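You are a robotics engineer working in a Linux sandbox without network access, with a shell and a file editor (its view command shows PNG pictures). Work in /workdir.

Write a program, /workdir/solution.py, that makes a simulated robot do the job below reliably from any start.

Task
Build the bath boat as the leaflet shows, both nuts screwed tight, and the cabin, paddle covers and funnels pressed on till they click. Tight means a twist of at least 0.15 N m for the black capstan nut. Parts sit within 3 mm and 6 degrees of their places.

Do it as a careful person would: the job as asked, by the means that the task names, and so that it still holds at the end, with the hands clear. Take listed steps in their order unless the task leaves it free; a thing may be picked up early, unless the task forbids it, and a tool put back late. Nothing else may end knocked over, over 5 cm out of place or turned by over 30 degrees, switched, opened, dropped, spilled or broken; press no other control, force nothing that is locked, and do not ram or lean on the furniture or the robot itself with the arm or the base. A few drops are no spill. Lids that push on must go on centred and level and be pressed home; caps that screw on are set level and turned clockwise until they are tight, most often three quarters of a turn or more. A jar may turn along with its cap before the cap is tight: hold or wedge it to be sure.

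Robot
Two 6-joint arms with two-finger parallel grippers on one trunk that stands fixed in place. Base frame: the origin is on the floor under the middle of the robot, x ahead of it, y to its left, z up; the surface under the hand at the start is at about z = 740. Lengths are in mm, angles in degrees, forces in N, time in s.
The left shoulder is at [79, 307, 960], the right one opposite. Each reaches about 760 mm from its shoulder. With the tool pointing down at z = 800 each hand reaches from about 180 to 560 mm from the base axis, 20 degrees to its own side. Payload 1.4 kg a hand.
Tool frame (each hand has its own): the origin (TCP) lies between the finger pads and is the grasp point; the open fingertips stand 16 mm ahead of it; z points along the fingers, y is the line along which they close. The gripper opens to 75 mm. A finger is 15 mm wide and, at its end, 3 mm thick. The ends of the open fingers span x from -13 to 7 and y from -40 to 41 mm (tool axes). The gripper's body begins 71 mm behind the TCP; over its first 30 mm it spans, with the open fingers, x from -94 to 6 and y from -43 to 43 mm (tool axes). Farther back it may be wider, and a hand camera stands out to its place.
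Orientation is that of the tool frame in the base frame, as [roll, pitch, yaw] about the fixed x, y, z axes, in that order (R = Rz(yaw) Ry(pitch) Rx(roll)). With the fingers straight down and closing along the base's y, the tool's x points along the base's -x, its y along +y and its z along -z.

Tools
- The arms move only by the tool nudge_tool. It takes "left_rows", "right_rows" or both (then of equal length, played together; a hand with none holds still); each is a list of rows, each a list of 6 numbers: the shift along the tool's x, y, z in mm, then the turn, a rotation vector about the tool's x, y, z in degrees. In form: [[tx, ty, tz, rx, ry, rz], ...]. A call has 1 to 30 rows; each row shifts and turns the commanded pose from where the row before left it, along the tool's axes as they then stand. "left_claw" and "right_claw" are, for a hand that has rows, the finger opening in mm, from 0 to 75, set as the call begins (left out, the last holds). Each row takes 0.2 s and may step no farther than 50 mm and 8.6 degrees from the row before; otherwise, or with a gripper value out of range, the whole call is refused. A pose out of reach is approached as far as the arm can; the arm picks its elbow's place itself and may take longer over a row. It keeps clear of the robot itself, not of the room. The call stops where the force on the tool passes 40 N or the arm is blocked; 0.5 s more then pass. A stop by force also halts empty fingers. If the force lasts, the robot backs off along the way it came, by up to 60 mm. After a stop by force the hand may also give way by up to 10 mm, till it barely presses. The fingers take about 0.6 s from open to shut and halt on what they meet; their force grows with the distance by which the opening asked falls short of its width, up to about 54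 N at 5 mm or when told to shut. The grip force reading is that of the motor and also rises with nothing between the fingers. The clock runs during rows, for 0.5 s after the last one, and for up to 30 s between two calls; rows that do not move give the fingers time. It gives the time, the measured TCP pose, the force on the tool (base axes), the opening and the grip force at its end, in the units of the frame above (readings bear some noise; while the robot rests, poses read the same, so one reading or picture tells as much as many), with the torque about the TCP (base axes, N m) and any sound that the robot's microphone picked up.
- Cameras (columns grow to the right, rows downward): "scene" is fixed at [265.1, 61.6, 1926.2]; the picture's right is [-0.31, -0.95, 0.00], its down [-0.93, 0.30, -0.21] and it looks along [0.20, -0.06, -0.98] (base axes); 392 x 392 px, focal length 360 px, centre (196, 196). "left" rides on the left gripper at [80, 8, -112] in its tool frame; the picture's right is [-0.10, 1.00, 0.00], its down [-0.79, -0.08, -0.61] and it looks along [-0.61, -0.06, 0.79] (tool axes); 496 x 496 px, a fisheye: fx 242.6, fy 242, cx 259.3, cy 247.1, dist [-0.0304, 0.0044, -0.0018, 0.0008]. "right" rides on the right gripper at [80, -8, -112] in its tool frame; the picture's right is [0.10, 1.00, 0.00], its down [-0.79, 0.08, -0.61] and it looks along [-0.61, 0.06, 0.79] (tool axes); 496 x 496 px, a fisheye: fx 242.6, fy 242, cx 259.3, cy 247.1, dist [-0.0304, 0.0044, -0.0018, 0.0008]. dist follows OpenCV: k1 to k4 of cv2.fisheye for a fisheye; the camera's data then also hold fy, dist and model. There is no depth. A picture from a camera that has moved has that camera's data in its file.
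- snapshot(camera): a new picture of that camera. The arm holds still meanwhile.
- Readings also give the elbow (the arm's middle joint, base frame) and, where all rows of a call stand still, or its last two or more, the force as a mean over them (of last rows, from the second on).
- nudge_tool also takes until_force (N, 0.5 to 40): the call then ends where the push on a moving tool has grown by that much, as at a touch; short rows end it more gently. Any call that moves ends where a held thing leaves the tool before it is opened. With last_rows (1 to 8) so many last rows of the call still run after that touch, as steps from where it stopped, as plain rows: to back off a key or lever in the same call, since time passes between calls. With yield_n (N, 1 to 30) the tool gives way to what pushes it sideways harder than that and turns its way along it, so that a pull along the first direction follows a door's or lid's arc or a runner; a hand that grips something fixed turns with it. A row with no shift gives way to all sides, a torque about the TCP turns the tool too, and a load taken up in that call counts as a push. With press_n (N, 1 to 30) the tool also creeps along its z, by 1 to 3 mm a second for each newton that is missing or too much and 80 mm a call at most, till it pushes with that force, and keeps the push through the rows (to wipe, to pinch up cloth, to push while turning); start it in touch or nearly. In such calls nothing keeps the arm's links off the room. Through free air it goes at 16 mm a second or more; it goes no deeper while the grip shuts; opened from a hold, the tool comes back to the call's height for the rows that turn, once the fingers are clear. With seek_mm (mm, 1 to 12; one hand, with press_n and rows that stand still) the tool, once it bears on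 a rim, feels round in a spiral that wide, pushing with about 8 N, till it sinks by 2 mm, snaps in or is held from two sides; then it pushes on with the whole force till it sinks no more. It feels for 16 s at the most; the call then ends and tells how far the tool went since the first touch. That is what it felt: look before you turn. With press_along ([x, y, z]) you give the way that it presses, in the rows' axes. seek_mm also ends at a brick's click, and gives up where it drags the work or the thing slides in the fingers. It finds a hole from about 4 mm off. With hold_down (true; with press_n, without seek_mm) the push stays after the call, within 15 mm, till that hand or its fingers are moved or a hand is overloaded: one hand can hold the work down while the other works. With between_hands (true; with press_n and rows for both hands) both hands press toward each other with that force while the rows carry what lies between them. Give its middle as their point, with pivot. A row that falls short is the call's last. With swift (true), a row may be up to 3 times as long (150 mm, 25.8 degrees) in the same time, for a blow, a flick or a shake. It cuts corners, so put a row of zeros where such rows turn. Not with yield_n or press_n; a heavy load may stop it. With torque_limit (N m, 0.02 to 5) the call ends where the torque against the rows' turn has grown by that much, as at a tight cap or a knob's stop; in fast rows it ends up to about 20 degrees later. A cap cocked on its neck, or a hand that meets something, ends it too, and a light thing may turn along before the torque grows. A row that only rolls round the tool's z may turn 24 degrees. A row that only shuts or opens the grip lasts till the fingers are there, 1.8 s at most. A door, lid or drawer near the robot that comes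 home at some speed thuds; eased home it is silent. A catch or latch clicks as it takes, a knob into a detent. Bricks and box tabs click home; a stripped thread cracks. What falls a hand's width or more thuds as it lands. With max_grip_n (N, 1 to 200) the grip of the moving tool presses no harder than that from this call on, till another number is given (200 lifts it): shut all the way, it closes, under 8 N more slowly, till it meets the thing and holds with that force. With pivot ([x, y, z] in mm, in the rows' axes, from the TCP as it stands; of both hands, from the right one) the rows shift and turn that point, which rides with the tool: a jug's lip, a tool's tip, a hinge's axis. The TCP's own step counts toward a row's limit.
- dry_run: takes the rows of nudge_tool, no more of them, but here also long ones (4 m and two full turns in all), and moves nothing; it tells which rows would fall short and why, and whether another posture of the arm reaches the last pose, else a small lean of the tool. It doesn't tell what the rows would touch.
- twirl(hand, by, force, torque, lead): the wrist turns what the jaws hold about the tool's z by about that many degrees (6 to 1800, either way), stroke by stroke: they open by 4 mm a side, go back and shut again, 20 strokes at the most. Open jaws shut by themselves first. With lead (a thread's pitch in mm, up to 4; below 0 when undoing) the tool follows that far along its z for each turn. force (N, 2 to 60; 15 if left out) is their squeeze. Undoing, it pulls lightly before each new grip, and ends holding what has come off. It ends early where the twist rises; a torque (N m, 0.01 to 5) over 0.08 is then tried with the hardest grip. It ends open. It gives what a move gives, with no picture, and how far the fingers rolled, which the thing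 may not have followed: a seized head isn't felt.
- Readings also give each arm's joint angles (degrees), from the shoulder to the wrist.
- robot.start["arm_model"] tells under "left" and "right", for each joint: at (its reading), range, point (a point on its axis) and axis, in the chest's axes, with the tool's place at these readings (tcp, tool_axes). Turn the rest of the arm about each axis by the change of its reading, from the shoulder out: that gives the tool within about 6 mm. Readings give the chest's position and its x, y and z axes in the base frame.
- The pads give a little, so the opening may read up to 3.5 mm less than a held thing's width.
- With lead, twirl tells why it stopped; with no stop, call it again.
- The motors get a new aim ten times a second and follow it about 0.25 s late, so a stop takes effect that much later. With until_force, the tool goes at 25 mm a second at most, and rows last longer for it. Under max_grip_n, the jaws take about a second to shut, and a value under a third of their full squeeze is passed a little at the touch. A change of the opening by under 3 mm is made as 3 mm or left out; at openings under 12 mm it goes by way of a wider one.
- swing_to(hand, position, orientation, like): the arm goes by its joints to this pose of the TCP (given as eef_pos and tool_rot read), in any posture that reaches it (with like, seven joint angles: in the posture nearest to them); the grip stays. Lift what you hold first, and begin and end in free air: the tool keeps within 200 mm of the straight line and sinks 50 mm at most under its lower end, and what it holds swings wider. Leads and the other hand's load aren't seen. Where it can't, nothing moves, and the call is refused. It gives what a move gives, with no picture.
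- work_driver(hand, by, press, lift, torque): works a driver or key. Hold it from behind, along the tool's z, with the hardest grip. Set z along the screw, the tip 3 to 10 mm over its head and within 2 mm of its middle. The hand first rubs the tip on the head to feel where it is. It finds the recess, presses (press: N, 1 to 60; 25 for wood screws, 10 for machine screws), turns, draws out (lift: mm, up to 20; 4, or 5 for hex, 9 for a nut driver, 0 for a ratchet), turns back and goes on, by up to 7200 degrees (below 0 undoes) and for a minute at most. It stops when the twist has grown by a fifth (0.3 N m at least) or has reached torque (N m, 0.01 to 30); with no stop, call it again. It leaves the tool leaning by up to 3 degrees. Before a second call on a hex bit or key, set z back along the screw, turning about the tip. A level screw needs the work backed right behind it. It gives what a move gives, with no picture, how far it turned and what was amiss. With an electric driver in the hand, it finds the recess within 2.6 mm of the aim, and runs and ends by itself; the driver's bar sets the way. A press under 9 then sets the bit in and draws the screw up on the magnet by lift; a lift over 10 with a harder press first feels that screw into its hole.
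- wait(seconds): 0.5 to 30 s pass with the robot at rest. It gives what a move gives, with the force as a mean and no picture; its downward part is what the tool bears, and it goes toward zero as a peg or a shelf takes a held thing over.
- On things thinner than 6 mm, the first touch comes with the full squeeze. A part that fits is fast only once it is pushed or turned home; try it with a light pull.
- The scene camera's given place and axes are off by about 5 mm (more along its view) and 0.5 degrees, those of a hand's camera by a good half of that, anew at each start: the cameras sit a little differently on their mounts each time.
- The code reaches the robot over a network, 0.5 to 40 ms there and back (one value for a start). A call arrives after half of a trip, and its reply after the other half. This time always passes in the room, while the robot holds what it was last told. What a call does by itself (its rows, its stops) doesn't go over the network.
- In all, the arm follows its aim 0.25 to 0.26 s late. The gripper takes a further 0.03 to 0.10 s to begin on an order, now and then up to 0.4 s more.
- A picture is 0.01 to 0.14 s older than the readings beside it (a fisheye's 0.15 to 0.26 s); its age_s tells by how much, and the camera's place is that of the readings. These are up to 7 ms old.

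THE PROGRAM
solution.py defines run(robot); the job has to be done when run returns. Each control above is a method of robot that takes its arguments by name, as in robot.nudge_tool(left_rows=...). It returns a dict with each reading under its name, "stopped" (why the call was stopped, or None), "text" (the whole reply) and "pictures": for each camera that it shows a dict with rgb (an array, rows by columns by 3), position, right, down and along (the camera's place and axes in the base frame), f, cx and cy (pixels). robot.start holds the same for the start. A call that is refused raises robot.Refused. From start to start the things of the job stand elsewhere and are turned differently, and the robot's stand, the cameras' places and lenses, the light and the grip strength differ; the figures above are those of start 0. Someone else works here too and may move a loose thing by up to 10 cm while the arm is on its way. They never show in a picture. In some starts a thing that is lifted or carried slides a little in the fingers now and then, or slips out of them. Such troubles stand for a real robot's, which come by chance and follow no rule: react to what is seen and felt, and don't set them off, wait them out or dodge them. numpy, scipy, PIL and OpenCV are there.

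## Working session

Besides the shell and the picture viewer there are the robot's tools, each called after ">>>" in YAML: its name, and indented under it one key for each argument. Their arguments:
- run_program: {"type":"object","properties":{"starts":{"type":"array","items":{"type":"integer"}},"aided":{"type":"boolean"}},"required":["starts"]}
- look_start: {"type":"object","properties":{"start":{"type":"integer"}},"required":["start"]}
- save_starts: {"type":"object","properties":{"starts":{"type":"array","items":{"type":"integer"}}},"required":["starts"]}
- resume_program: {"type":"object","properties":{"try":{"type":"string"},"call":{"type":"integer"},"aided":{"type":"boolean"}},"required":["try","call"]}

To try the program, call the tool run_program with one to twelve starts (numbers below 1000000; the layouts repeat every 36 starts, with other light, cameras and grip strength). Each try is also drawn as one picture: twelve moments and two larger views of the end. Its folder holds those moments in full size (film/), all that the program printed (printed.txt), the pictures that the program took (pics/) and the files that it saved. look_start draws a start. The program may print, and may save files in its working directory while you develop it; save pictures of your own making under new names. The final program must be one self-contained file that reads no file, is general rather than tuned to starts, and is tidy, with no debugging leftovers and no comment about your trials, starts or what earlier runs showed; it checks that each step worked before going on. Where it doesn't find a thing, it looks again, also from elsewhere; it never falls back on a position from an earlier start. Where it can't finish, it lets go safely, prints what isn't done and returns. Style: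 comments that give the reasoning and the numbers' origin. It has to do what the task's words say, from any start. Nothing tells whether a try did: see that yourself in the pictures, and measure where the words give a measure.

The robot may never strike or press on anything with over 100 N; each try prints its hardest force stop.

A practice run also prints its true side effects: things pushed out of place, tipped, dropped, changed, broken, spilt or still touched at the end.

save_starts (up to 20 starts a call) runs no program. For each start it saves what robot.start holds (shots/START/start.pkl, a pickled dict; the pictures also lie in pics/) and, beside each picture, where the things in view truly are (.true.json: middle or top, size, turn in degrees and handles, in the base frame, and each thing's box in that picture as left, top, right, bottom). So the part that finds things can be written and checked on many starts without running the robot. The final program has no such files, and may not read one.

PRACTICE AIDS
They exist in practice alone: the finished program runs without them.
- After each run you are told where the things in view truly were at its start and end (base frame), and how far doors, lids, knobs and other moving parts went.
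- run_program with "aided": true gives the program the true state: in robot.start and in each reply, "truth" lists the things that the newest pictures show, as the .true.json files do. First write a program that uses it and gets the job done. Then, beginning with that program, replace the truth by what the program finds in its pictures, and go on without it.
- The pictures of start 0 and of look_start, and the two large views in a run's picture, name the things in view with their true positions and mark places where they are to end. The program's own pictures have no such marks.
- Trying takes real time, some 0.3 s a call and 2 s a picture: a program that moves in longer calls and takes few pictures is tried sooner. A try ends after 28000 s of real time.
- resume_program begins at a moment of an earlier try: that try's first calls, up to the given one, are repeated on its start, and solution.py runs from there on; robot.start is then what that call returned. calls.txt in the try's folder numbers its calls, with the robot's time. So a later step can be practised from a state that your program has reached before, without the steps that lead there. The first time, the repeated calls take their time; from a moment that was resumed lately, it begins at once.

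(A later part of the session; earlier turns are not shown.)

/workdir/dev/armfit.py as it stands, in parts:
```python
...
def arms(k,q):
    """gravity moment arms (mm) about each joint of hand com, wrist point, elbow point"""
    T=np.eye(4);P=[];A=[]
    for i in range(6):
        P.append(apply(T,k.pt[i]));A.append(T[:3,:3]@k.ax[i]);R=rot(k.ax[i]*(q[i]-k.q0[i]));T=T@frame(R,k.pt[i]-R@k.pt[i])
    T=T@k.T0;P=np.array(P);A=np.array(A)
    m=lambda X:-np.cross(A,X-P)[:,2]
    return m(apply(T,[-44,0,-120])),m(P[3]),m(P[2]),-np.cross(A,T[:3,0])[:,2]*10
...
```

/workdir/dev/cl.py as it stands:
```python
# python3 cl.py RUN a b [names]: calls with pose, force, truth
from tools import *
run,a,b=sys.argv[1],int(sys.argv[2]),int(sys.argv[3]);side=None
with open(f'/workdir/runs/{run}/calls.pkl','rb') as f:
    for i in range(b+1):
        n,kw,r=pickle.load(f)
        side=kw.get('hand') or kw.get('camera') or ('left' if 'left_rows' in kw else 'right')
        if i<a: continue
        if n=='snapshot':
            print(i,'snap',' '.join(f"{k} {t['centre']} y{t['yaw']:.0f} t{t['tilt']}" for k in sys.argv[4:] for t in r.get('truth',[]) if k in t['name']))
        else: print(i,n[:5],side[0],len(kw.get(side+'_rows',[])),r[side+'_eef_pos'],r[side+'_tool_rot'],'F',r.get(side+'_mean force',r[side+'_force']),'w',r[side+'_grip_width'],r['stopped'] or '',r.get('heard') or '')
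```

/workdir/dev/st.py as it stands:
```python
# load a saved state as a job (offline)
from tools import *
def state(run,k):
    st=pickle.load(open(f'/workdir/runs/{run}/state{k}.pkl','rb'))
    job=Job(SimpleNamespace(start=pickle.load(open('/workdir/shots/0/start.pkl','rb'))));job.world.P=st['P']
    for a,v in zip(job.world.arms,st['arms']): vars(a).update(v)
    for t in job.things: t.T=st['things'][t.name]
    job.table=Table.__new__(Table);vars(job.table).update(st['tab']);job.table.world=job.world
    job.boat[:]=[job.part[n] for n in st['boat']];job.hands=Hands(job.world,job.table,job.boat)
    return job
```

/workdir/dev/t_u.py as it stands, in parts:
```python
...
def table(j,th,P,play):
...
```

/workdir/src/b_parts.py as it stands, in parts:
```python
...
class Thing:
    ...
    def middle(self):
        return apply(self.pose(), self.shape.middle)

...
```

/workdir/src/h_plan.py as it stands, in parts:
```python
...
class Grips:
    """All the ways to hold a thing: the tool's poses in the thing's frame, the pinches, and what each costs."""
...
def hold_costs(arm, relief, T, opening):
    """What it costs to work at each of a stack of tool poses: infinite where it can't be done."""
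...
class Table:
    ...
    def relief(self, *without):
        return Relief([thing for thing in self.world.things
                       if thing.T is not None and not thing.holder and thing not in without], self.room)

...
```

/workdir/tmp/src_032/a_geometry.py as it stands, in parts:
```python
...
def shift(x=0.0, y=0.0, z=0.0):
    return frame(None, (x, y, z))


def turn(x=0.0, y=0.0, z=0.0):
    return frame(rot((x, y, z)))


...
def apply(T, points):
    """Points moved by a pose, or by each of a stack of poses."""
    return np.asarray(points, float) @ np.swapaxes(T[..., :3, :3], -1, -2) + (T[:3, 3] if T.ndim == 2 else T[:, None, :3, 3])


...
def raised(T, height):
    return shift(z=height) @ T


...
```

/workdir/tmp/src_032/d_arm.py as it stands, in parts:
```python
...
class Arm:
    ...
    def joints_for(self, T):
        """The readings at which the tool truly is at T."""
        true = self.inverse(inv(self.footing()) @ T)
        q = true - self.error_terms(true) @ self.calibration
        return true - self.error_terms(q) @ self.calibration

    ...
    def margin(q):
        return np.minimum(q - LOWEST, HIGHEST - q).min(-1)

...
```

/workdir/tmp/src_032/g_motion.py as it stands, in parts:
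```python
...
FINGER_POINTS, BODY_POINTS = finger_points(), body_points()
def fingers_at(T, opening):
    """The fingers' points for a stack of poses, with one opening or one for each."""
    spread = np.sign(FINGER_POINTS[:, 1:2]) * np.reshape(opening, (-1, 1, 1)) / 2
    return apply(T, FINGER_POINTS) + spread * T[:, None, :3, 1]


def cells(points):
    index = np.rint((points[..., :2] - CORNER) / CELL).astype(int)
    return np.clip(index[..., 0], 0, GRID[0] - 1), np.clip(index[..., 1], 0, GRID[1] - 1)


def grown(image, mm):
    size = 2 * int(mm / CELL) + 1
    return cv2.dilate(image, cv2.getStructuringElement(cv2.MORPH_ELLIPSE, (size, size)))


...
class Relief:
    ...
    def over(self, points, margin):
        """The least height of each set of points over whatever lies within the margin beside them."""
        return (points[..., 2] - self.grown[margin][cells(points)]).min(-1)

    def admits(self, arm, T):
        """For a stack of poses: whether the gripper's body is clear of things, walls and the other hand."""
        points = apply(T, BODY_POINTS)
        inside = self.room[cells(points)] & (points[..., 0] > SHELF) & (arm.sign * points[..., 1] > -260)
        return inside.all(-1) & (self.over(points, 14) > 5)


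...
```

```bash
cd /workdir/dev && export OMP_NUM_THREADS=1 && ./lg 032_52 13 "see|hover|down" | sed -n 10,13p | cut -c1-150; cat > t1.py <<'EOF'
from st import *
np.set_printoptions(precision=1,suppress=True,linewidth=200)
j=state('032_start52',12);th=j.part['second funnel'];g=Grips(th);arm=j.world.arms[1];rel=j.table.relief(th);r0=j.table.relief(*j.things)
rows=[]
for skew in (0,12,-12,24,-24,36,-36):
    P = shift(*th.middle()) @ turn(z=skew) @ shift(*-th.middle()) @ th.T
    T=((P@th.symmetries)[:,None]@g.poses).reshape(-1,4,4);op=np.tile(g.widths+14+abs(skew)/3,36)
    lean=np.degrees(np.arccos(-T[:,2,2].clip(-1,1)));m=arm.margin(arm.joints_for(np.stack([T,T@shift(z=-50),raised(T,45)])))
    k=np.flatnonzero((lean<56)&(m.min(0)>-10));T=T[k]
    f=fingers_at(T,op[k]);B=apply(T,BODY_POINTS)
    for i in np.flatnonzero((r0.over(f,2)>0)&(r0.over(B,14)>0)): rows.append([skew,lean[k[i]],g.middles[k[i]%len(g.poses)][2],*m[[0,2],k[i]],rel.over(f[i],2),rel.over(B[i],14),rel.over(B[i],6),rel.room[cells(B[i])].all()])
rows=np.array(rows);print(len(rows));print(rows[np.argsort(-np.minimum(rows[:,3]-3,np.minimum(rows[:,5]*3,rows[:,6]-5)))][:10])
EOF
python3 t1.py
```

```text
 drag second funnel [707 -17 750] 131 right touch [-0 12 23] lean 50 way [-38 -32 0] call 1132
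 find second funnel call 1143
 sightings second funnel [(0.77, 705, -17, 750), (0.11, 364, -51, 760), (0.09, 516, -224, 750)]
 found at [705 -18 750] up [0 1 0] call 1147
26
[[-36.   49.9   4.    5.9   4.7   4.   12.8  12.8   1. ]
 [  0.   49.9   4.    5.    3.7   4.   12.8  12.8   1. ]
 [  0.   50.6   4.   15.8  15.3   0.6   8.    8.    1. ]
 [  0.   50.6  14.    7.1   6.4   0.6   7.9   7.9   1. ]
 [ 12.   50.6   4.    7.2   6.3   0.2   8.    8.    1. ]
 [-36.   49.9   4.    3.7   2.5   2.4  11.2  11.2   1. ]
 [-12.   50.6  14.    7.4   6.8   0.2   7.9   7.9   1. ]
 [-24.   49.9  14.    3.4   2.3   4.   12.8  12.8   1. ]
 [-12.   49.9  14.    3.1   2.    4.   12.8  12.8   1. ]
 [  0.   49.9   4.    2.7   1.4   2.4  11.2  11.2   1. ]]
```

```bash
cd /workdir/dev && export OMP_NUM_THREADS=1 && ./lg 032_52 13 "see|hover|down" | sed -n 14,19p | cut -c1-150; cat > t1.py <<'EOF'
from st import *
np.set_printoptions(precision=1,suppress=True,linewidth=200)
j=state('032_start52',12);th=j.part['second funnel'];g=Grips(th);arm=j.world.arms[1];rel=j.table.relief(th);print(th.middle(),len(g.poses),len(arm.failed))
for skew in (0,-36):
    P = shift(*th.middle()) @ turn(z=skew) @ shift(*-th.middle()) @ th.T
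    T=((P@th.symmetries)[:,None]@g.poses).reshape(-1,4,4);op=np.tile(g.widths+14+abs(skew)/3,36)
    lean=np.degrees(np.arccos(-T[:,2,2].clip(-1,1)));m=arm.margin(arm.joints_for(np.stack([T,T@shift(z=-50),raised(T,45)]))).min(0)
    k=np.flatnonzero((lean<55)&(m>3));T=T[k];op=op[k]
    tips = T[:, 2, 3] + 16 * T[:, 2, 2] - 6 * np.abs(T[:, 2, 0]) - (op / 2 + 3) * np.abs(T[:, 2, 1])
    R=np.c_[lean[k],m[k],tips-740,rel.over(fingers_at(T,op),2),rel.admits(arm,T),rel.admits(arm,T@shift(z=-50)),hold_costs(arm,rel,T,op)]
    print(R[np.argsort(-R[:,3])][:4])
    B=apply(T[np.argmax(R[:,3])]@shift(z=-50),BODY_POINTS);print(B[np.argmin(B[:,2]-rel.grown[14][cells(B)])])
EOF
python3 t1.py
```

```text
 drag second funnel [705 -18 750] 132 right touch [-0 12 23] lean 47 way [-38 -32 0] call 1147
 find second funnel call 1157
 sightings second funnel [(0.89, 686, -36, 761), (0.11, 359, -64, 761)]
 found at [686 -37 761] up [0 0 1] call 1161
 pick second funnel right at [686 -37] lean 50 w 21.2 skew 0 cost 7.8 call 1161
 held: span 20.8 pinch [-0.9 -0.2 7] planned [0 -0 8] turned [-0 -0.7 -0]
[702.1 -20.1 750.4] 438 2
[[49.9  3.7  4.2  4.   1.   0.   inf]
 [50.6 15.3  0.7  0.6  1.   0.   inf]
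 [50.6  6.4  0.7  0.6  1.   0.   inf]
 [50.6 13.8 -0.8 -1.   1.   0.   inf]]
[ 523.9 -140.9  785.7]
[[49.9  4.7  4.2  4.   1.   0.   inf]
 [50.6 15.6 -0.3 -0.5  1.   0.   inf]
 [50.6  6.7 -0.3 -0.5  1.   0.   inf]
 [50.6 14.1 -1.9 -2.1  1.   0.   inf]]
[507.3 -67.4 785. ]
```

```bash
cd /workdir/dev && export OMP_NUM_THREADS=1 && grep -H " drag" ../runs/03[12]_start*/log.txt | grep -v funnel | sed 's/.*runs.//;s/.log.txt//' | cut -c1-140; python3 cl.py 031_start19 126 129 2>&1 | cut -c1-150;python3 cl.py 031_start19 287 289 2>&1 | cut -c1-150; grep -h "found at" ../runs/031_start19/log.txt ../runs/031_start17/log.txt ../runs/032_start47/log.txt
```

```text
031_start17: drag deck [661. -85. 750.] -97 right touch [-5.  6. 20.] lean 30 way [-140.    0.    0.] call 249
031_start19: drag rudder [ 765. -342.  745.] 25 right touch [ 3.  9. 42.] lean 50 way [-135.  -36.    0.] call 118
031_start19: drag deck [ 686. -103.  750.] -103 right touch [-5.  5. 20.] lean 35 way [-140.    0.    0.] call 279
031_start44: drag deck [705.  84. 750.] 98 left touch [-5. -5. 20.] lean 40 way [-140.    0.    0.] call 248
032_start43: drag hull [432.   8. 770.] -70 right touch [90. 22. 47.] lean 7 way [-63. -28.  -0.] call 515
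032_start47: drag red cover [759. 136. 749.] -99 left touch [ 5. 11. 20.] lean 55 way [-90. 107.   0.] call 705
032_start48: drag hull [438.  29. 770.] -69 right touch [91. 21. 47.] lean 7 way [-64. -36.  -0.] call 562
032_start51: drag rudder [ 644. -353.  745.] 38 right touch [-1.  8. 50.] lean 21 way [-70. 121.   0.] call 166
032_start52: drag wheelhouse [ 504. -109.  754.] 34 right touch [ 6. -1. 29.] lean 11 way [ -90. -107.    0.] call 1201
126 nudge r 3 [765.9, -354.4, 770.7] [-128.9, 3.2, -91.6] F [-3.6, 0.37, 0.48] w 0.0  
127 nudge r 6 [764.4, -354.6, 766.5] [-129.9, 3.6, -91.6] F [-3.11, 0.15, 6.83] w 0.0  
128 nudge r 27 [634.2, -387.0, 769.4] [-128.7, 3.6, -90.1] F [0.6, -0.4, 0.9] w 0.0  
129 nudge r 7 [633.0, -388.5, 808.6] [-129.7, 3.7, -90.4] F [0.75, 0.08, -1.17] w 0.0  
287 nudge r 3 [685.5, -99.0, 778.4] [-145.3, -12.9, -63.5] F [-3.62, -1.14, 0.62] w 0.0  
288 nudge r 6 [684.1, -98.7, 774.9] [-145.9, -12.4, -63.1] F [-0.22, 0.69, 7.38] w 0.0  
289 nudge r 27 [547.0, -98.3, 777.5] [-144.5, -12.5, -63.8] F [1.3, 0.6, -0.3] w 0.0  
  found at [ 639. -371.  745.] up [0.  1.  0.1] call 134
  found at [ 557. -106.  750.] up [0. 0. 1.] call 296
  found at [535. -89. 750.] up [0. 0. 1.] call 266
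  found at [678. 224. 749.] up [0. 0. 1.] call 721
```

```bash
cd /workdir && ls && wc -l src/*.py && ls runs | tail -15 && cat dev/last && cat dev/tail_steps.py
```

```text
dev
looks.pkl
pics
runs
shots
solution.py
src
start0
tmp
   274 src/a_geometry.py
   220 src/b_parts.py
   273 src/c_vision.py
   284 src/d_arm.py
   184 src/e_world.py
   177 src/f_search.py
   176 src/g_motion.py
   272 src/h_plan.py
   355 src/i_hands.py
   315 src/j_job.py
  2530 total
sv_028_start10
sv_028_start2
sv_028_start3
sv_028_start4
sv_028_start6
sv_028_start7
sv_028_start8
sv_029_start11
sv_029_start12
sv_029_start13
sv_029_start14
sv_029_start15
sv_029_start4
sv_029_start8
sv_029_start9
99
exec(open('/workdir/dev/spy.py').read())
class TooLong(BaseException): pass
def _guard(*a,**k):
    if REC[0].n>1300 or len(FAILED)>1: raise TooLong()
_wrap(World,'look',_guard)
def attempt(job,s):
    if job.part[s.base] not in job.boat: print('  SKIPPED');return
    try: job.persist(job.mount,s);report(job,s)
    except Setback as e:
        print('  FAILED',s.part,e);FAILED.append(s.part)
        job.hands.regroup()
        for a in job.world.arms:
            if a.held: job.persist(job.fetch,a.held,None)
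FAILED=[]
def steps_of(job):
    return [('survey',lambda:(job.survey(),job.take_stock())),('moor',lambda:job.persist(job.moor))]+[(s.part,lambda s=s:attempt(job,s)) for s in SLOTS]+[('end',lambda:job.persist(job.withdraw))]
def run(robot): drive(robot,steps_of,int(open('/workdir/dev/last').read()));print('failed',FAILED)
```

```bash
cd /workdir && cat src/i_hands.py
```

```text
from h_plan import *

# ------------------------------------------------------------------ handling

SQUEEZE = 30   # N: holds the heaviest part ten times over, and is harmless to hard plastic
PITCH = 1.25   # of the posts' M8 thread
TIGHT = 0.27   # N m: the 0.15 asked for, and more than the joints' friction can add to the reading


class Hands:
    """Takes, lays down and fits parts, aiming by the hand's own camera."""

    def __init__(self, world, table, boat):
        self.world, self.table, self.boat = world, table, boat
        self.watcher = None   # the idle arm, while its camera is on the work

    def use(self, arm, aim=None):
        """Only one arm works at a time; the other waits, raised, on its own side."""
        for other in sorted(self.world.arms, key=lambda other: other is not self.watcher):
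            other.aimed = None
            if (other is not arm or other is self.watcher) and np.abs(other.q - other.parked).max() > 5:
                travel(other, self.table.relief(), other.pose_at(other.parked))
        self.watcher = None
        if arm:
            arm.aimed = aim

    def clicked(self):
        """Whether a click was heard since the last part was brought to the boat."""
        return any(arm.clicks for arm in self.world.arms)

    # ---- looking

    def see(self, arm, *things, unsettled=None):
        """Take a picture and fit these things in it, in this order. Returns the fits of those that were found."""
        world, found = self.world, {}
        picture = world.look(arm)
        for thing in things:
            if thing.holder is arm:
                world.jostle([thing], 0.2, 0.3)
                upsets = [world.sliding([thing], 3, 6), world.sliding([thing], 6, 25)]
            elif thing.holder:
                upsets = [world.sliding([thing], 3, 6)]
            elif thing is unsettled:
                upsets = [world.spread(thing, [4, 4, 6, 8, 8, 6])]
            elif thing not in self.boat:
                upsets = [world.sliding([thing], 8, 10), world.spread(thing, [5, 5, 5, 12, 12, 8])]
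            else:
                upsets = [] if set(found) & set(self.boat) else [world.sliding(self.boat, 8, 4)]
            fit = world.observe(picture, thing, 0.56, upsets)
            if fit:
                found[thing] = fit
        return found

    def landmarks(self, base):
        """The big parts of the boat, and the base; the deck first, as it hides most of the hull."""
        return sorted((thing for thing in self.boat if thing is base or thing.name in ('hull', 'deck', 'roof')),
                      key=lambda thing: thing.name != 'deck')

    def sees_boat(self, arm, base):
        """Look at the held part and the boat, with both cameras if they are there. Whether enough of the boat showed."""
        held = [arm.held] * bool(arm.held)
        fits = list(self.see(arm, *held, *self.landmarks(base)).items())
        if self.watcher:
            fits += self.see(self.watcher, *self.landmarks(base), *held).items()
        return sum(fit.length for thing, fit in fits if thing in self.boat) > 100

    def check_boat(self, arm, base):
        if not self.sees_boat(arm, base):
            self.landmarks(None)[0].lost = True
            raise Setback('the boat is not where it was')

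    def approach(self, arm, T, base, claw=None, poses=()):
        """Go to a pose over the boat, and make sure where the boat is. Given the poses to come, the other camera joins in."""
        world, relief = self.world, self.table.relief()
        travel(arm, relief, T, claw)
        world.jostle(self.boat, 2, 0.7)
        if poses:
            world.jostle([arm.held], 1.5, 1)
            path = vantage(world, relief, arm, base, poses)
            if path is not None:
                self.watcher = world.other(arm)
                self.watcher.follow(path, 75)
        self.check_boat(arm, base)

    # ---- taking and laying down

    def close_in(self, arm, thing, tool, claw):
        """Come near a thing on the table, looking at it from two distances. tool gives the pose for a distance."""
        self.use(arm, tool(0))
        travel(arm, self.table.relief(), tool(BACK_OFF), claw)
        depth = apply(thing.T, thing.shape.corners)[:, 2].max() - apply(tool(0), (0, 0, 16))[2]
        for back in (BACK_OFF, np.clip(depth + 4, 18, 32)):
            arm.settle(tool(back), back / 5, turn_tolerance=3)
            self.world.jostle([thing], 1.5, 1.5)
            if not self.see(arm, thing):
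                thing.lost = True
                raise Setback(f'the {thing.name} is not where it was')

    def pick(self, thing, hold):
        arm, world = hold.arm, self.world

        def tool(back):
            middle = apply(thing.T, hold.middle)
            return shift(*middle) @ turn(z=hold.skew) @ shift(*-middle) @ thing.T @ hold.pose @ shift(z=-back)
        self.close_in(arm, thing, tool, hold.opening)
        arm.settle(tool(0), 1.2, turn_tolerance=1.5, tries=3)
        if arm.force[2] > 5 and (arm.pose() - tool(0))[2, 3] > 4:
            world.jostle([thing], 3, 3)
            raise Setback(f'a finger has come down on top of the {thing.name}')
        T = inv(arm.pose()) @ thing.T
        arm.grip(0, max_grip_n=SQUEEZE)
        if not max(hold.width - 5, 1.5) < arm.opening < hold.width + 2 + abs(hold.skew) / 3:
            world.jostle([thing], 4, 8)
            raise Setback(f'the fingers missed the {thing.name}')
        # The fingers centre the pinch between them and turn it square to themselves.
        middle = apply(T, hold.middle)
        closing = T[:3, :3] @ hold.pose[:3, 1]
        square = frame(rot(unit(np.cross(closing, [0, 1, 0])) * angle_between(closing, [0, 1, 0])))
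        pinch = middle * [1, 0, 1]
        world.place(thing, shift(*pinch) @ square @ shift(*-middle) @ T, [1.5, 0.5, 1, 1, 1.5, 1.5], arm, pinch)
        arm.held, arm.pinch, arm.span, arm.planned = thing, pinch, arm.opening, hold
        arm.step_to(raised(arm.pose(), 35), learn=False, speed=0.2)
        self.see(arm, thing)

    def let_go(self, arm):
        """Book the held thing as standing where it is now."""
        thing, arm.held = arm.held, None
        self.world.place(thing, thing.pose(), LYING)

    def release(self, arm):
        """Open by 5 mm a side, which no part has anything in the way of, and back off along the fingers."""
        self.let_go(arm)
        arm.grip(arm.opening + 10)
        arm.step_to(arm.pose() @ shift(z=-BACK_OFF), learn=False, speed=0.25)
        arm.swing(arm.command)

    def put_down(self, thing, T):
        arm = thing.holder
        self.use(arm, T @ inv(thing.T))
        travel(arm, self.table.relief(), raised(arm.aimed, 20))
        self.see(arm, thing)
        arm.settle(raised(T, 5) @ inv(thing.T), 2.5, turn_tolerance=2)
        arm.step_to(raised(T, -2.5) @ inv(thing.T), learn=False, speed=0.1)
        self.release(arm)
        self.world.place(thing, laid_flat(thing, thing.T, thing.rests), LYING)
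        thing.lost = not self.see(arm, thing)

    def drag(self, things, arm, touch, way):
        """Slide things along with 6 N on their top: the rubber fingertips grip far better than the table does."""
        first = things[0]
        if first in self.boat:
            self.use(arm, first.T @ touch)
            self.approach(arm, raised(arm.aimed, 30), None, 40)
        else:
            self.close_in(arm, first, lambda back: first.T @ touch @ shift(z=-back), 40)
        arm.grip(0)
        arm.settle(first.T @ touch, 1.5, tries=2)
        arm.push(arm.command, 6)
        arm.sweep(shift(*way) @ arm.pose(), force=6)
        for thing in things:
            thing.T = shift(*way) @ thing.T
        arm.step_to(raised(arm.pose(), 45), learn=False, speed=0.25)

    # ---- fitting

    def insert(self, thing, slot, base, symmetry):
        """Slide a held part onto its place.

        The parts have about 0.6 mm of play, and the arm lands as far off from stroke to stroke.
        So it tries with a light touch till the part sinks; rubbing or pressing would drag the boat.
        """
        arm, world = thing.holder, self.world

        def seat():
            return base.T @ slot.T @ symmetry

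        def tool(height):
            return raised(seat(), height) @ inv(thing.T)

        def offset():   # under load, the arm bends and reads too low
            return thing.pose()[:3, 3] - seat()[:3, 3] + 0.4 * max(arm.force[2], 0) * UP

        def look():
            self.sees_boat(arm, base)
            if np.linalg.norm(twist_to(held, thing.T)[3:]) > 10:
                raise Setback(f'the {thing.name} has turned in the fingers')

        def slide_home():
            """Whether the part goes all the way, rather than tipping or slipping in the fingers."""
            for _ in range(5):
                if offset()[2] > slot.rest + 1.5 and arm.force[2] < 7:
                    arm.go_on(min(offset()[2] - slot.rest + 2, 14), 0)
                    print('   home', offset(), arm.force)   # dbg
            if arm.force[2] > 4:   # or the hand would spring down as it lets go
                arm.swing(arm.q)
            world.jostle(self.boat, 1, 0.4)
            world.jostle([thing], 1, 2)
            self.sees_boat(arm, base)
            print('   there', offset(), twist_to(seat(), thing.pose())[3:], arm.force)   # dbg
            return (self.clicked() or offset()[2] - slot.rest < min(0.5 * (slot.depth - slot.rest), 6)
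                    and np.linalg.norm(offset()[:2]) < 3 and np.linalg.norm(twist_to(seat(), thing.pose())[3:5]) < 7)
        self.use(arm, tool(0))
        held, arm.clicks, world.other(arm).clicks = thing.T, 0, 0
        # It comes from the side that is away from whatever stands next to its place, and low enough not to land on that.
        shifts = 5 * about(2, np.arange(0, 360, 15))[..., 0]
        heights = self.table.relief().over(load_points(arm, frame(None, shifts) @ tool(slot.depth + 8)), 6)
        aside = 8 * unit(shifts[heights > 0].sum(0).round())
        self.approach(arm, shift(*aside) @ tool(slot.depth + (11 if aside.any() else 18)), base, None,
                      [tool(slot.depth), tool(0), tool(slot.depth + 30), tool(0) @ shift(z=-BACK_OFF)])
        aims = np.mgrid[-3:3.1:0.25, -3:3.1:0.25].reshape(2, -1).T
        chance = (1 + (aims ** 2).sum(1) / 0.6) ** -2.0   # of the part being truly centred when it seems to be there
        way = arm.way_down(tool(slot.depth + 3), aside / 2)
        print('   aside', aside, way)   # dbg
        lead = way * DEAD_BAND
        for attempt in range(20):
            aim = aims[np.argmax(chance)]
            new = arm.come_down(shift(*aim) @ tool(slot.depth + 3), way, lead)
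            if np.linalg.norm(arm.force) > 9:
                raise Setback(f'something is in the way of the {thing.name}')
            if np.linalg.norm(arm.force) < 3.5:
                lead = new if lead is None else lead + (new - lead) / min(attempt + 1, 3)
            look()
            print('   hover', aim, offset() - slot.depth * UP, twist_to(seat(), thing.pose())[3:], arm.force)   # dbg
            if offset()[2] > slot.depth - 2.3:
                if np.linalg.norm(offset()[:2] - aim) > 1.3 or offset()[2] > slot.depth + 10:
                    continue
                chance *= 1 - 0.6 * np.exp(-0.5 * ((aims - offset()[:2]) ** 2).sum(1) / 0.55 ** 2)
                arm.go_on(offset()[2] - slot.depth + 5.5, way)
                print('   down', offset() - slot.depth * UP, arm.force)   # dbg
            if offset()[2] < slot.depth - 2.3:
                if slide_home():
                    arm.clashes = world.other(arm).clashes = 0
                    return
                arm.step_to(raised(arm.pose(), slot.depth + 8 - offset()[2]), learn=False, speed=0.15)
                look()
            world.jostle(self.boat, 0.3, 0.1)
        raise Setback(f'the {thing.name} does not go on')

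    def screw(self, nut, slot, base):
        """Turn a nut down its post, stroke by stroke, till it is tight.

        The hand presses down meanwhile: unweighted, the boat would turn along at 0.06 N m.
        """
        world, seat = self.world, base.T @ slot.T
        gap = np.clip(nut.T[2, 3] - seat[2, 3], slot.rest / 2, slot.rest)   # its height is hard to see, black as it is

        def tool(yaw, height=0.0):   # the fingertips reach to 6 mm from the nut's underside
            return frame(about(2, yaw) @ DOWN, apply(base.T @ slot.T, (0, 0, gap + 22 + height)))
        # The longest stroke that an arm has room for, with 20 degrees to spare; it spans whole ribs of the nut.
        costs = np.array([hold_costs(arm, self.table.relief(nut), tool(np.arange(0, 360, 5)), 36) for arm in world.arms])
        costs = np.array([np.max([np.roll(costs, k, axis=1) for k in range(9 * ribs + 5)], axis=0) + 12 / ribs for ribs in (1, 2, 3, 4)])
        if np.isinf(costs.min()):
            raise OutOfReach(f'no hand stands upright over the {nut.name}')
        ribs, which, k = np.unravel_index(np.argmin(costs), costs.shape)
        arm, start, stroke = world.arms[which], 5 * k, 45 * (ribs + 1)
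        print('   screw', arm.side, start, stroke, costs.min(), gap)   # dbg
        self.use(arm)
        self.approach(arm, tool(start, 36), base, 44)
        arm.settle(tool(start, 25), 2, tries=3)
        for count in range(3600 // stroke):
            arm.settle(tool(start), 1.5, tries=3)
            if arm.force[2] > 8:
                raise Setback(f'a finger has come down on top of the {nut.name}')
            arm.follow([arm.command] * 2 + [arm.q + arm.spring(arm.q, 13)], claw=0, max_grip_n=SQUEEZE)
            if abs(arm.opening - 26) > 4:
                raise Setback(f'the fingers missed the {nut.name}')
            # No stroke is quite centred, so each walks the boat off a little; the next one brings it back.
            way = np.clip((seat - tool(0))[:3, 3], -7, 7) * [1, 1, 0] - PITCH * stroke / 360 * UP
            tight = count == 0 and gap <= slot.rest / 2 and self.tighten(arm)   # after a setback it may be down already
            try:
                if not tight:
                    arm.sweep(frame(tool(start - stroke), arm.pose()[:3, 3] + way), -stroke, 13, torque_limit=0.1)
            except Setback:
                tight = self.tighten(arm)
            turned = wrap(start - heading(-arm.pose()[:, 0]) - 100) + 100
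            print('   stroke', round(turned), arm.force, arm.torque, arm.opening, arm.pose()[:3, 3] - tool(0)[:3, 3], way)   # dbg
            gap = 0 if tight else max(gap - PITCH * turned / 360, 0)
            world.tie(nut, base, raised(base.T @ slot.T, gap), [0.2] * 6)
            if tight:
                arm.grip(40)
                arm.step_to(raised(arm.pose(), 45), learn=False, speed=0.25)
            else:
                arm.sweep(frame(tool(start), np.r_[arm.pose()[:2, 3], tool(0, 3)[2, 3]]), turned, claw=40)
            world.jostle(self.boat, 4, 3)
            self.check_boat(arm, base)
            if tight:
                return arm
        raise Setback(f'the {nut.name} does not get tight')

    def tighten(self, arm):
        """Wind on in small steps. The twist must show both in the reading and in how far the last joint trails."""
        arm.follow([arm.command, arm.q + arm.spring(arm.q, 15)], claw=0, max_grip_n=200)
        T, start = arm.pose(), arm.q - arm.joints_for(arm.pose())
        angle = twist = 0.0
        while twist <= TIGHT and angle < (9 if twist < 0.08 else 24):
            angle += 3 if twist < 0.17 else 1.5   # a tight nut takes up to 0.08 N m more with each degree
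            q = start + arm.joints_for(twisted(T, np.r_[0, 0, 0, -angle * UP]))
            arm.follow([q + arm.spring(q, 15 + angle / 4)])
            twist = min(arm.torque[2], ((arm.command - arm.q - DEAD_BAND) * STIFFNESS)[5])
            print('   tighten', angle, round(twist, 2), arm.torque[2], arm.force)   # dbg
        arm.swing(arm.q)
        return twist > TIGHT

    def press(self, thing, spot):
        """Press on a spot with shut fingertips, harder and harder, till it clicks."""
        relief, arms = self.table.relief(), self.world.arms
        T = np.array([self.table.touches(arm, apply(thing.T, spot), 30) for arm in arms])
        costs = np.array([hold_costs(arm, relief, raised(poses, 4), 0) for arm, poses in zip(arms, T)]) + 16 * (1 + T[..., 2, 2])
        if np.isinf(costs.min()):
            raise OutOfReach(f'no hand gets at the {thing.name}')
        which, k = np.unravel_index(np.argmin(costs), costs.shape)
        arm, offset = arms[which], T[which, k, :3, 3] - apply(thing.T, spot)

        def tool(height):
            return frame(T[which, k], apply(thing.T, spot) + offset + height * UP)
        self.use(arm, tool(0))
        self.approach(arm, tool(25), thing, 40)
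        arm.grip(0)
        way = arm.way_down(tool(3), 4 * unit(apply(thing.T, spot) - apply(self.boat[0].T, (-10, 0, 0))) * ('cover' in thing.name))
        lead = arm.come_down(tool(3), way, way * DEAD_BAND)
        self.sees_boat(arm, thing)
        if np.linalg.norm(twist_to(arm.pose(), tool(3))[:2]) > 1.5:
            arm.come_down(tool(3), way, lead)
        arm.go_on(8, way)
        touch = arm.command
        for force in (10, 18, 25, 31, 35):
            arm.push(touch, force)
            print('   pushed', arm.side, force, apply(arm.pose(), (0, 0, 16)) - apply(thing.T, spot), arm.force)   # dbg
            if self.clicked():
                break
        arm.push(touch, 0)
        arm.step_to(tool(45), learn=False, speed=0.25)
        arm.grip(50)
        if not self.clicked():
            raise Setback(f'the {thing.name} does not click')

    def regroup(self):
        """After a setback: note what didn't work, and get the hands clear, the watching one first."""
        for arm in sorted(self.world.arms, key=lambda arm: arm is not self.watcher):
            if arm.held and (arm.opening < 1.5 or 'left the tool' in str(arm.reply['stopped'])):
                arm.held.lost = True
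                self.let_go(arm)
            if arm.aimed is not None:
                arm.failed.append(arm.aimed)
            if arm.held:
                arm.planned.failures += 1
            with suppress(Setback):
                if arm is self.watcher:
                    travel(arm, self.table.relief(), arm.pose_at(arm.parked))
                    self.watcher = None
                elif arm.pose()[2, 3] < TABLE_Z + 160:
                    arm.swing(arm.q)
                    if not arm.held:
                        arm.grip(arm.opening + 12)
                    arm.follow(np.clip(arm.joints_for(raised(arm.pose() @ shift(z=-15), 20)[None]), LOWEST, HIGHEST), speed=0.2)
```

```bash
cd /workdir && cat src/j_job.py
```

```text
from i_hands import *

# ----------------------------------------------------------------------- job

# Survey poses of the left hand (the right one's are mirrored): x, y, z, the way it faces, its tilt forward.
LOOKOUTS = ((400, 170, 970, -20, 18), (330, 130, 950, -15, 0), (340, 340, 950, 5, 0), (420, 390, 940, 40, 22),
            (520, 350, 920, 5, 30), (500, 140, 920, -10, 30))
TOURS = (0, (-35, 25, -15, 12, 6), (-15, -40, -20, -12, 8))   # offsets to these; what glare hides on one tour shows on the next
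LEDGES = {'deck': RIM + DECK, 'cabin': RIM + DECK + CABIN + 2}   # heights on the boat where a dropped part may lie


class Job:
    def __init__(self, robot):
        self.robot, self.things = robot, kit()
        self.world = World(robot, self.things)
        self.part = {thing.name: thing for thing in self.things}
        self.boat = [self.part['hull']]   # the parts that move as one
        self.pictures, self.grips, self.misses = [], {}, []
        self.table, self.hands, self.berth, self.moored = None, None, None, None

    def lookout(self, arm, k, offset=0):
        x, y, z, facing, tilt = np.add(LOOKOUTS[k], offset)
        return arm.joints_for(shift(x, arm.sign * y, z) @ turn(z=arm.sign * facing) @ turn(y=180 - tilt))

    def glance(self, arm, q):
        """Go to q, take a picture and calibrate on the fingers and the hull."""
        world, hull = self.world, self.part['hull']
        with suppress(Setback):   # a picture from nearby will do
            arm.follow(q)
        picture = world.look(arm)
        self.pictures.append(picture)
        world.observe(picture)
        if hull.T is None:
            for score, T in sightings(world, [picture], hull)[:1]:
                if score > 0.45:
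                    world.place(hull, shift(T[0, 3], T[1, 3], TABLE_Z) @ turn(z=heading(T[:, 0])), [25, 25, 0.1, 0.05, 0.05, 6])
        if hull.T is not None:
            world.observe(picture, hull)

    def tour(self, offset=0):
        for arm in self.world.arms:
            for k in range(len(LOOKOUTS)):
                self.glance(arm, [self.lookout(arm, k, offset)])
            arm.swing(arm.parked)

    def calibrate(self, arm):
        """Look at the hull in postures as unlike each other as may be, so that each joint's error shows."""
        visited, home = [arm.q], self.lookout(arm, 0)
        for k in range(8):
            target = apply(self.part['hull'].T, [60 * (k % 3 - 1), 0, 20])
            T = viewpoints(arm, target, (330, 260)[k % 2])
            x, y, z = np.concatenate([apply(T, BODY_POINTS), fingers_at(T, 75)], axis=1).T
            # The room isn't known yet, but this box over the middle of the table is free.
            options = arm.joints_for(T[((x > SHELF) & (x < 620) & (np.abs(y) < 480) & (z > TABLE_Z + 110)).all(0)])
            if len(options):
                apart = np.linalg.norm((options[:, None] - visited) * [1, 1, 1, 1, 1, 0.4], axis=2).min(1)
                visited.append(options[np.argmax(apart)])
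                self.glance(arm, [home, visited[-1]])
        with suppress(Setback):
            arm.follow([home, arm.parked])

    def survey(self):
        for arm in self.world.arms:
            arm.swing(arm.parked)
        doubt = self.world.P.copy()
        hull = self.part['hull']
        for offset in TOURS:
            if hull.T is None:
                self.tour(offset)
        if hull.T is None:
            raise Setback('the hull is nowhere to be seen')
        for arm in self.world.arms:
            self.calibrate(arm)
        # The first pictures were fitted from a poor guess, so start the filter anew from where it has got to.
        for _ in range(2):
            self.world.P = doubt.copy()
            self.world.loosen(hull, [25, 25, 0.1, 0.05, 0.05, 6])
            self.world.review(self.pictures[::-1], [None, hull])

    def take_stock(self):
        """Find all parts in the survey's pictures. The small pale ones come last: they resemble patches of the cabin."""
        world, part = self.world, self.part
        pale = [part['ballast bar'], part['wheelhouse']]
        sought = [thing for thing in self.things if thing.colours]
        for offset in TOURS:
            missing = [thing for thing in sought if thing.T is None]
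            if missing and offset:
                self.tour(offset)
            for late in (False, True):
                assign(world, self.pictures, [thing for thing in missing if (thing in pale) == late], self.things)
        if part['wheels'].T is not None and part['mast'].T is not None:
            wheels, mast = part['wheels'].middle(), part['mast'].middle()
            world.place(part['holder'], shift(*wheels[:2], TABLE_Z) @ turn(z=heading(mast - wheels) - heading(SOCKET)), LYING)
            for thing in self.things:
                if thing.T is not None and thing.pinches and not thing.perches:
                    allow_leaning(world, thing, [part['holder']])
        world.review(self.pictures, [thing for thing in sought if thing.T is not None])
        for thing in sought:
            thing.lost = thing.T is None
        self.table = Table(world, self.pictures)
        self.pictures = []
        self.hands = Hands(world, self.table, self.boat)

    def views_of(self, place, distance):
        """Three views of a place for a free hand: the steepest, and two from other sides."""
        relief, views = self.table.relief(), []
        for arm in sorted(self.world.arms, key=lambda arm: np.linalg.norm(place - arm.shoulder) + 300 * bool(arm.held)):
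            T = viewpoints(arm, place, distance)
            T = T[relief.admits(arm, T) & (relief.over(fingers_at(T, 75), 14) > (90 if arm.held else 25))]
            sights = unit((T @ arm.mount)[:, :3, 3] - place)
            merit = sights[:, 2].copy()
            while len(T) and len(views) < 3:
                k = np.argmax(merit)
                views.append((arm, T[k]))
                merit -= np.maximum(0.5 - np.linalg.norm(sights - sights[k], axis=1), 0)
        return views

    def spot(self, thing, pictures, stands, level, enough):
        """Search pictures for a thing that stands so, this high over the table. Places where it was missed twice don't count."""
        world, relief = self.world, self.table.relief()
        others = [other for other in self.things if other.T is not None and not other.holder]
        misses = np.reshape([place for other, place in self.misses if other is thing], (-1, 3))
        near = grown(relief.room.astype(np.uint8), 60)

        def allowed(place):
            borne = thing in self.boat or relief.grown[14][cells(place)] > TABLE_Z + level - 5
            return borne and near[cells(place)] and (np.linalg.norm(misses - place, axis=1) < 20).sum() < 2
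        thing.stands = [raised(stand, level) for stand in stands]
        small = [other for other in others if other.shape.radius < 80 and 0 < other.middle()[2] - TABLE_Z - level < 49]
        assign(world, pictures, [thing], small, enough, allowed)
        if thing.T is not None and thing not in self.boat:
            allow_leaning(world, thing, others)
            proper = laid_flat(thing, thing.T, thing.rests + thing.perches)
            thing.tumbled = bool(np.linalg.norm(twist_to(thing.T, proper)[3:]) > 30)

    def find(self, thing):
        """Look for a thing that isn't where it was: first around there, then all over the table, and on the boat too."""
        world, pictures = self.world, []
        was = {other: other.T for other in (self.boat if thing in self.boat else [thing])}
        if thing in self.boat:
            ways = [(thing.rests, thing.T[2, 3] - TABLE_Z)]
        else:
            levels = [0] + [level for name, level in LEDGES.items() if self.part[name] in self.boat]
            ways = [(thing.perches, 0)] * len(thing.perches) + [(thing.rests + thing.tumbles, level) for level in levels]
        views = [(arm, arm.pose_at(self.lookout(arm, k))) for arm in world.arms for k in range(len(LOOKOUTS))]
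        if thing.T is not None:
            self.misses.append((thing, thing.middle()))
            views = self.views_of(np.r_[thing.middle()[:2], TABLE_Z], 290) + views[::1 if thing.middle()[1] > 0 else -1]
        thing.lost = True
        for arm, T in views:
            self.hands.use(arm)
            travel(arm, self.table.relief(), T, None if arm.held else 75)
            pictures.append(world.look(arm))
            for stands, level in ways if len(pictures) > 1 else ():
                for other in was:
                    other.T = None
                self.spot(thing, pictures, stands, level, np.interp(len(pictures), [2, len(views)], [0.55, 0.25]))
                thing.lost = thing.T is None
                for other, T in was.items():
                    if thing.lost:
                        other.T = T
                    elif other is not thing:
                        world.tie(other, thing, thing.T @ inv(was[thing]) @ T, [0.3] * 6)
                if not thing.lost:
                    return
        self.misses = []
        raise Setback(f'the {thing.name} is nowhere to be seen')

    def fetch(self, thing, goal):
        """Get the thing into a hand that can bring it to its goal. Returns the symmetry it will get there with."""
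        if thing.shape not in self.grips:
            self.grips[thing.shape] = Grips(thing)
        for _ in range(6):
            if thing.lost:
                self.find(thing)
            route = Route(self.table, thing, self.grips[thing.shape], goal)
            if not thing.holder:
                hold = route.first_hold()
                if np.isinf(hold.cost):
                    self.hands.drag([thing], *self.table.tow(thing))
                    thing.lost, self.misses = True, []
                    continue
                self.hands.pick(thing, hold)
            stop = route.best_stop()
            if np.isinf(stop.cost):
                raise Setback(f'no way to put down the {thing.name}')
            if stop.symmetry is not None:
                return stop.symmetry
            self.hands.put_down(thing, stop.pose)
            if goal is None:
                return None
        raise Setback(f'the {thing.name} gets no nearer to its place')

    def moor(self):
        """Set the hull where both hands can work on it."""
        hull = self.part['hull']
        if not hull.holder:
            self.berth, blocking = self.table.berth(hull, [self.part['holder'], self.part['deck']])
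            for thing in [arm.held for arm in self.world.arms if arm.held] + blocking:
                self.fetch(thing, None)
        if self.berth is not None:
            self.fetch(hull, self.berth)
            self.hands.put_down(hull, self.berth)
        self.moored = hull.T

    def keep_berth(self, leeway):
        """If an end of the boat has drifted farther than this from where it was moored, slide it back."""
        ends = [(-150, 0, 0), (150, 0, 0)]
        for _ in range(4):
            if np.linalg.norm(apply(self.boat[0].T, ends) - apply(self.moored, ends), axis=1).max() < leeway:
                return
            self.hands.drag(self.boat, *self.table.haul(self.boat, self.moored))
            leeway, self.misses = min(leeway, 35), []
            self.find(self.hands.landmarks(None)[0])

    def sits(self, slot, arm=None, wanted=2):
        """Whether a part is on its place, but for the last of the way. One view can't tell high from near, so it takes two."""
        world, hands, thing, base = self.world, self.hands, self.part[slot.part], self.part[slot.base]
        seats = slot.T @ thing.symmetries
        seat = seats[np.argmax(((base.T @ seats)[:, :3, :3] * thing.T[:3, :3]).sum((1, 2)))]
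        height = np.clip((thing.T - base.T @ seat)[2, 3], 0, slot.rest)
        world.tie(thing, base, raised(base.T @ seat, height), [1.2, 1.2, 2.5, 2.5, 2.5, 1.5])
        world.jostle(self.boat, 1, 0.4)
        marks = [other for other in hands.landmarks(base) if other is not thing]

        def right():
            off = twist_to(base.T @ seat, thing.T)
            print('   misfit', count, off)   # dbg
            off[2] -= np.clip(off[2], 0, 1.5 * slot.rest)
            if slot.screws:   # once on its post a nut can't be askew; and if it has caught, it must not be lifted again
                return np.linalg.norm(off[:3]) < 6
            return np.linalg.norm(off[:3]) < 2.7 and np.linalg.norm(off[3:]) < 5   # the task allows 3 mm and 6 degrees
        count = sum(thing in hands.see(eye, *marks, thing, unsettled=thing) for eye in (hands.watcher, arm) if eye)
        for eye, T in self.views_of(thing.middle(), 200):
            if count >= wanted and right():
                return True
            hands.use(eye)
            travel(eye, self.table.relief(), T, 75)
            count += thing in hands.see(eye, *marks, thing, unsettled=thing)
        thing.lost = count == 0
        return count > 0 and right()

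    def mount(self, slot):
        thing, base, hands, arm = self.part[slot.part], self.part[slot.base], self.hands, None
        if thing not in self.boat:
            symmetry = self.fetch(thing, base.T @ slot.T)
            arm = thing.holder
            try:
                hands.insert(thing, slot, base, symmetry)
            except Setback:
                if not hands.clicked():   # the click's jolt may stop the arm
                    raise
            self.boat.append(thing)
            hands.release(arm)
        if not (slot.spot and hands.clicked()) and not self.sits(slot, arm):
            self.boat.remove(thing)
            raise Setback(f'the {thing.name} does not sit right')
        if slot.screws:
            arm = hands.screw(thing, slot, base)
            if not self.sits(slot, arm, 1) or (thing.T - base.T @ slot.T)[2, 3] > 3:
                thing.lost = False
                raise Setback(f'the {thing.name} is not down on the deck')
        if slot.spot:
            if not hands.clicked():
                hands.press(thing, slot.spot)
            self.world.tie(thing, base, frame(thing.T, (base.T @ slot.T)[:3, 3]), [0.3] * 6)

    def persist(self, step, *arguments):
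        """Carry out a step; after a setback, see how things stand and go on from there."""
        reason = None
        for attempt in range(10):
            try:
                if attempt:
                    self.hands.regroup()
                for thing in self.boat:
                    if thing.lost:
                        self.find(thing)
                if step == self.mount and self.moored is not None:
                    self.keep_berth(20 if isinstance(reason, OutOfReach) else 80 if attempt < 4 else np.inf)
                return step(*arguments)
            except Setback as setback:
                reason = setback
                print('  SETBACK', reason)   # dbg
            except (ValueError, IndexError, cv2.error) as error:   # such as a fit to a picture that shows nothing
                reason = Setback(f'a picture or a plan made no sense ({error})')
                print('  SETBACK ERROR', __import__('traceback').format_exc())   # dbg
        raise reason

    def withdraw(self):
        """Lay down whatever is still held, and get both hands clear."""
        for arm in self.world.arms:
            if arm.held:
                self.fetch(arm.held, None)
        self.hands.use(None)


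def run(robot):
    job, left = Job(robot), list(SLOTS)
    try:
        job.survey()
        job.take_stock()
        with suppress(Setback):   # the boat may still be built where it lies
            job.persist(job.moor)
        job.persist(job.withdraw)
        while left:
            job.persist(job.mount, left[0])
            del left[0]
        print('The boat is built.')
    except Setback as setback:
        print(f'Stopped: {setback}. Not done: {", ".join(slot.part for slot in left)}.')
    if job.hands:
        try:
            job.persist(job.withdraw)
        except Setback as setback:
            print(f'The hands are not clear: {setback}.')
```

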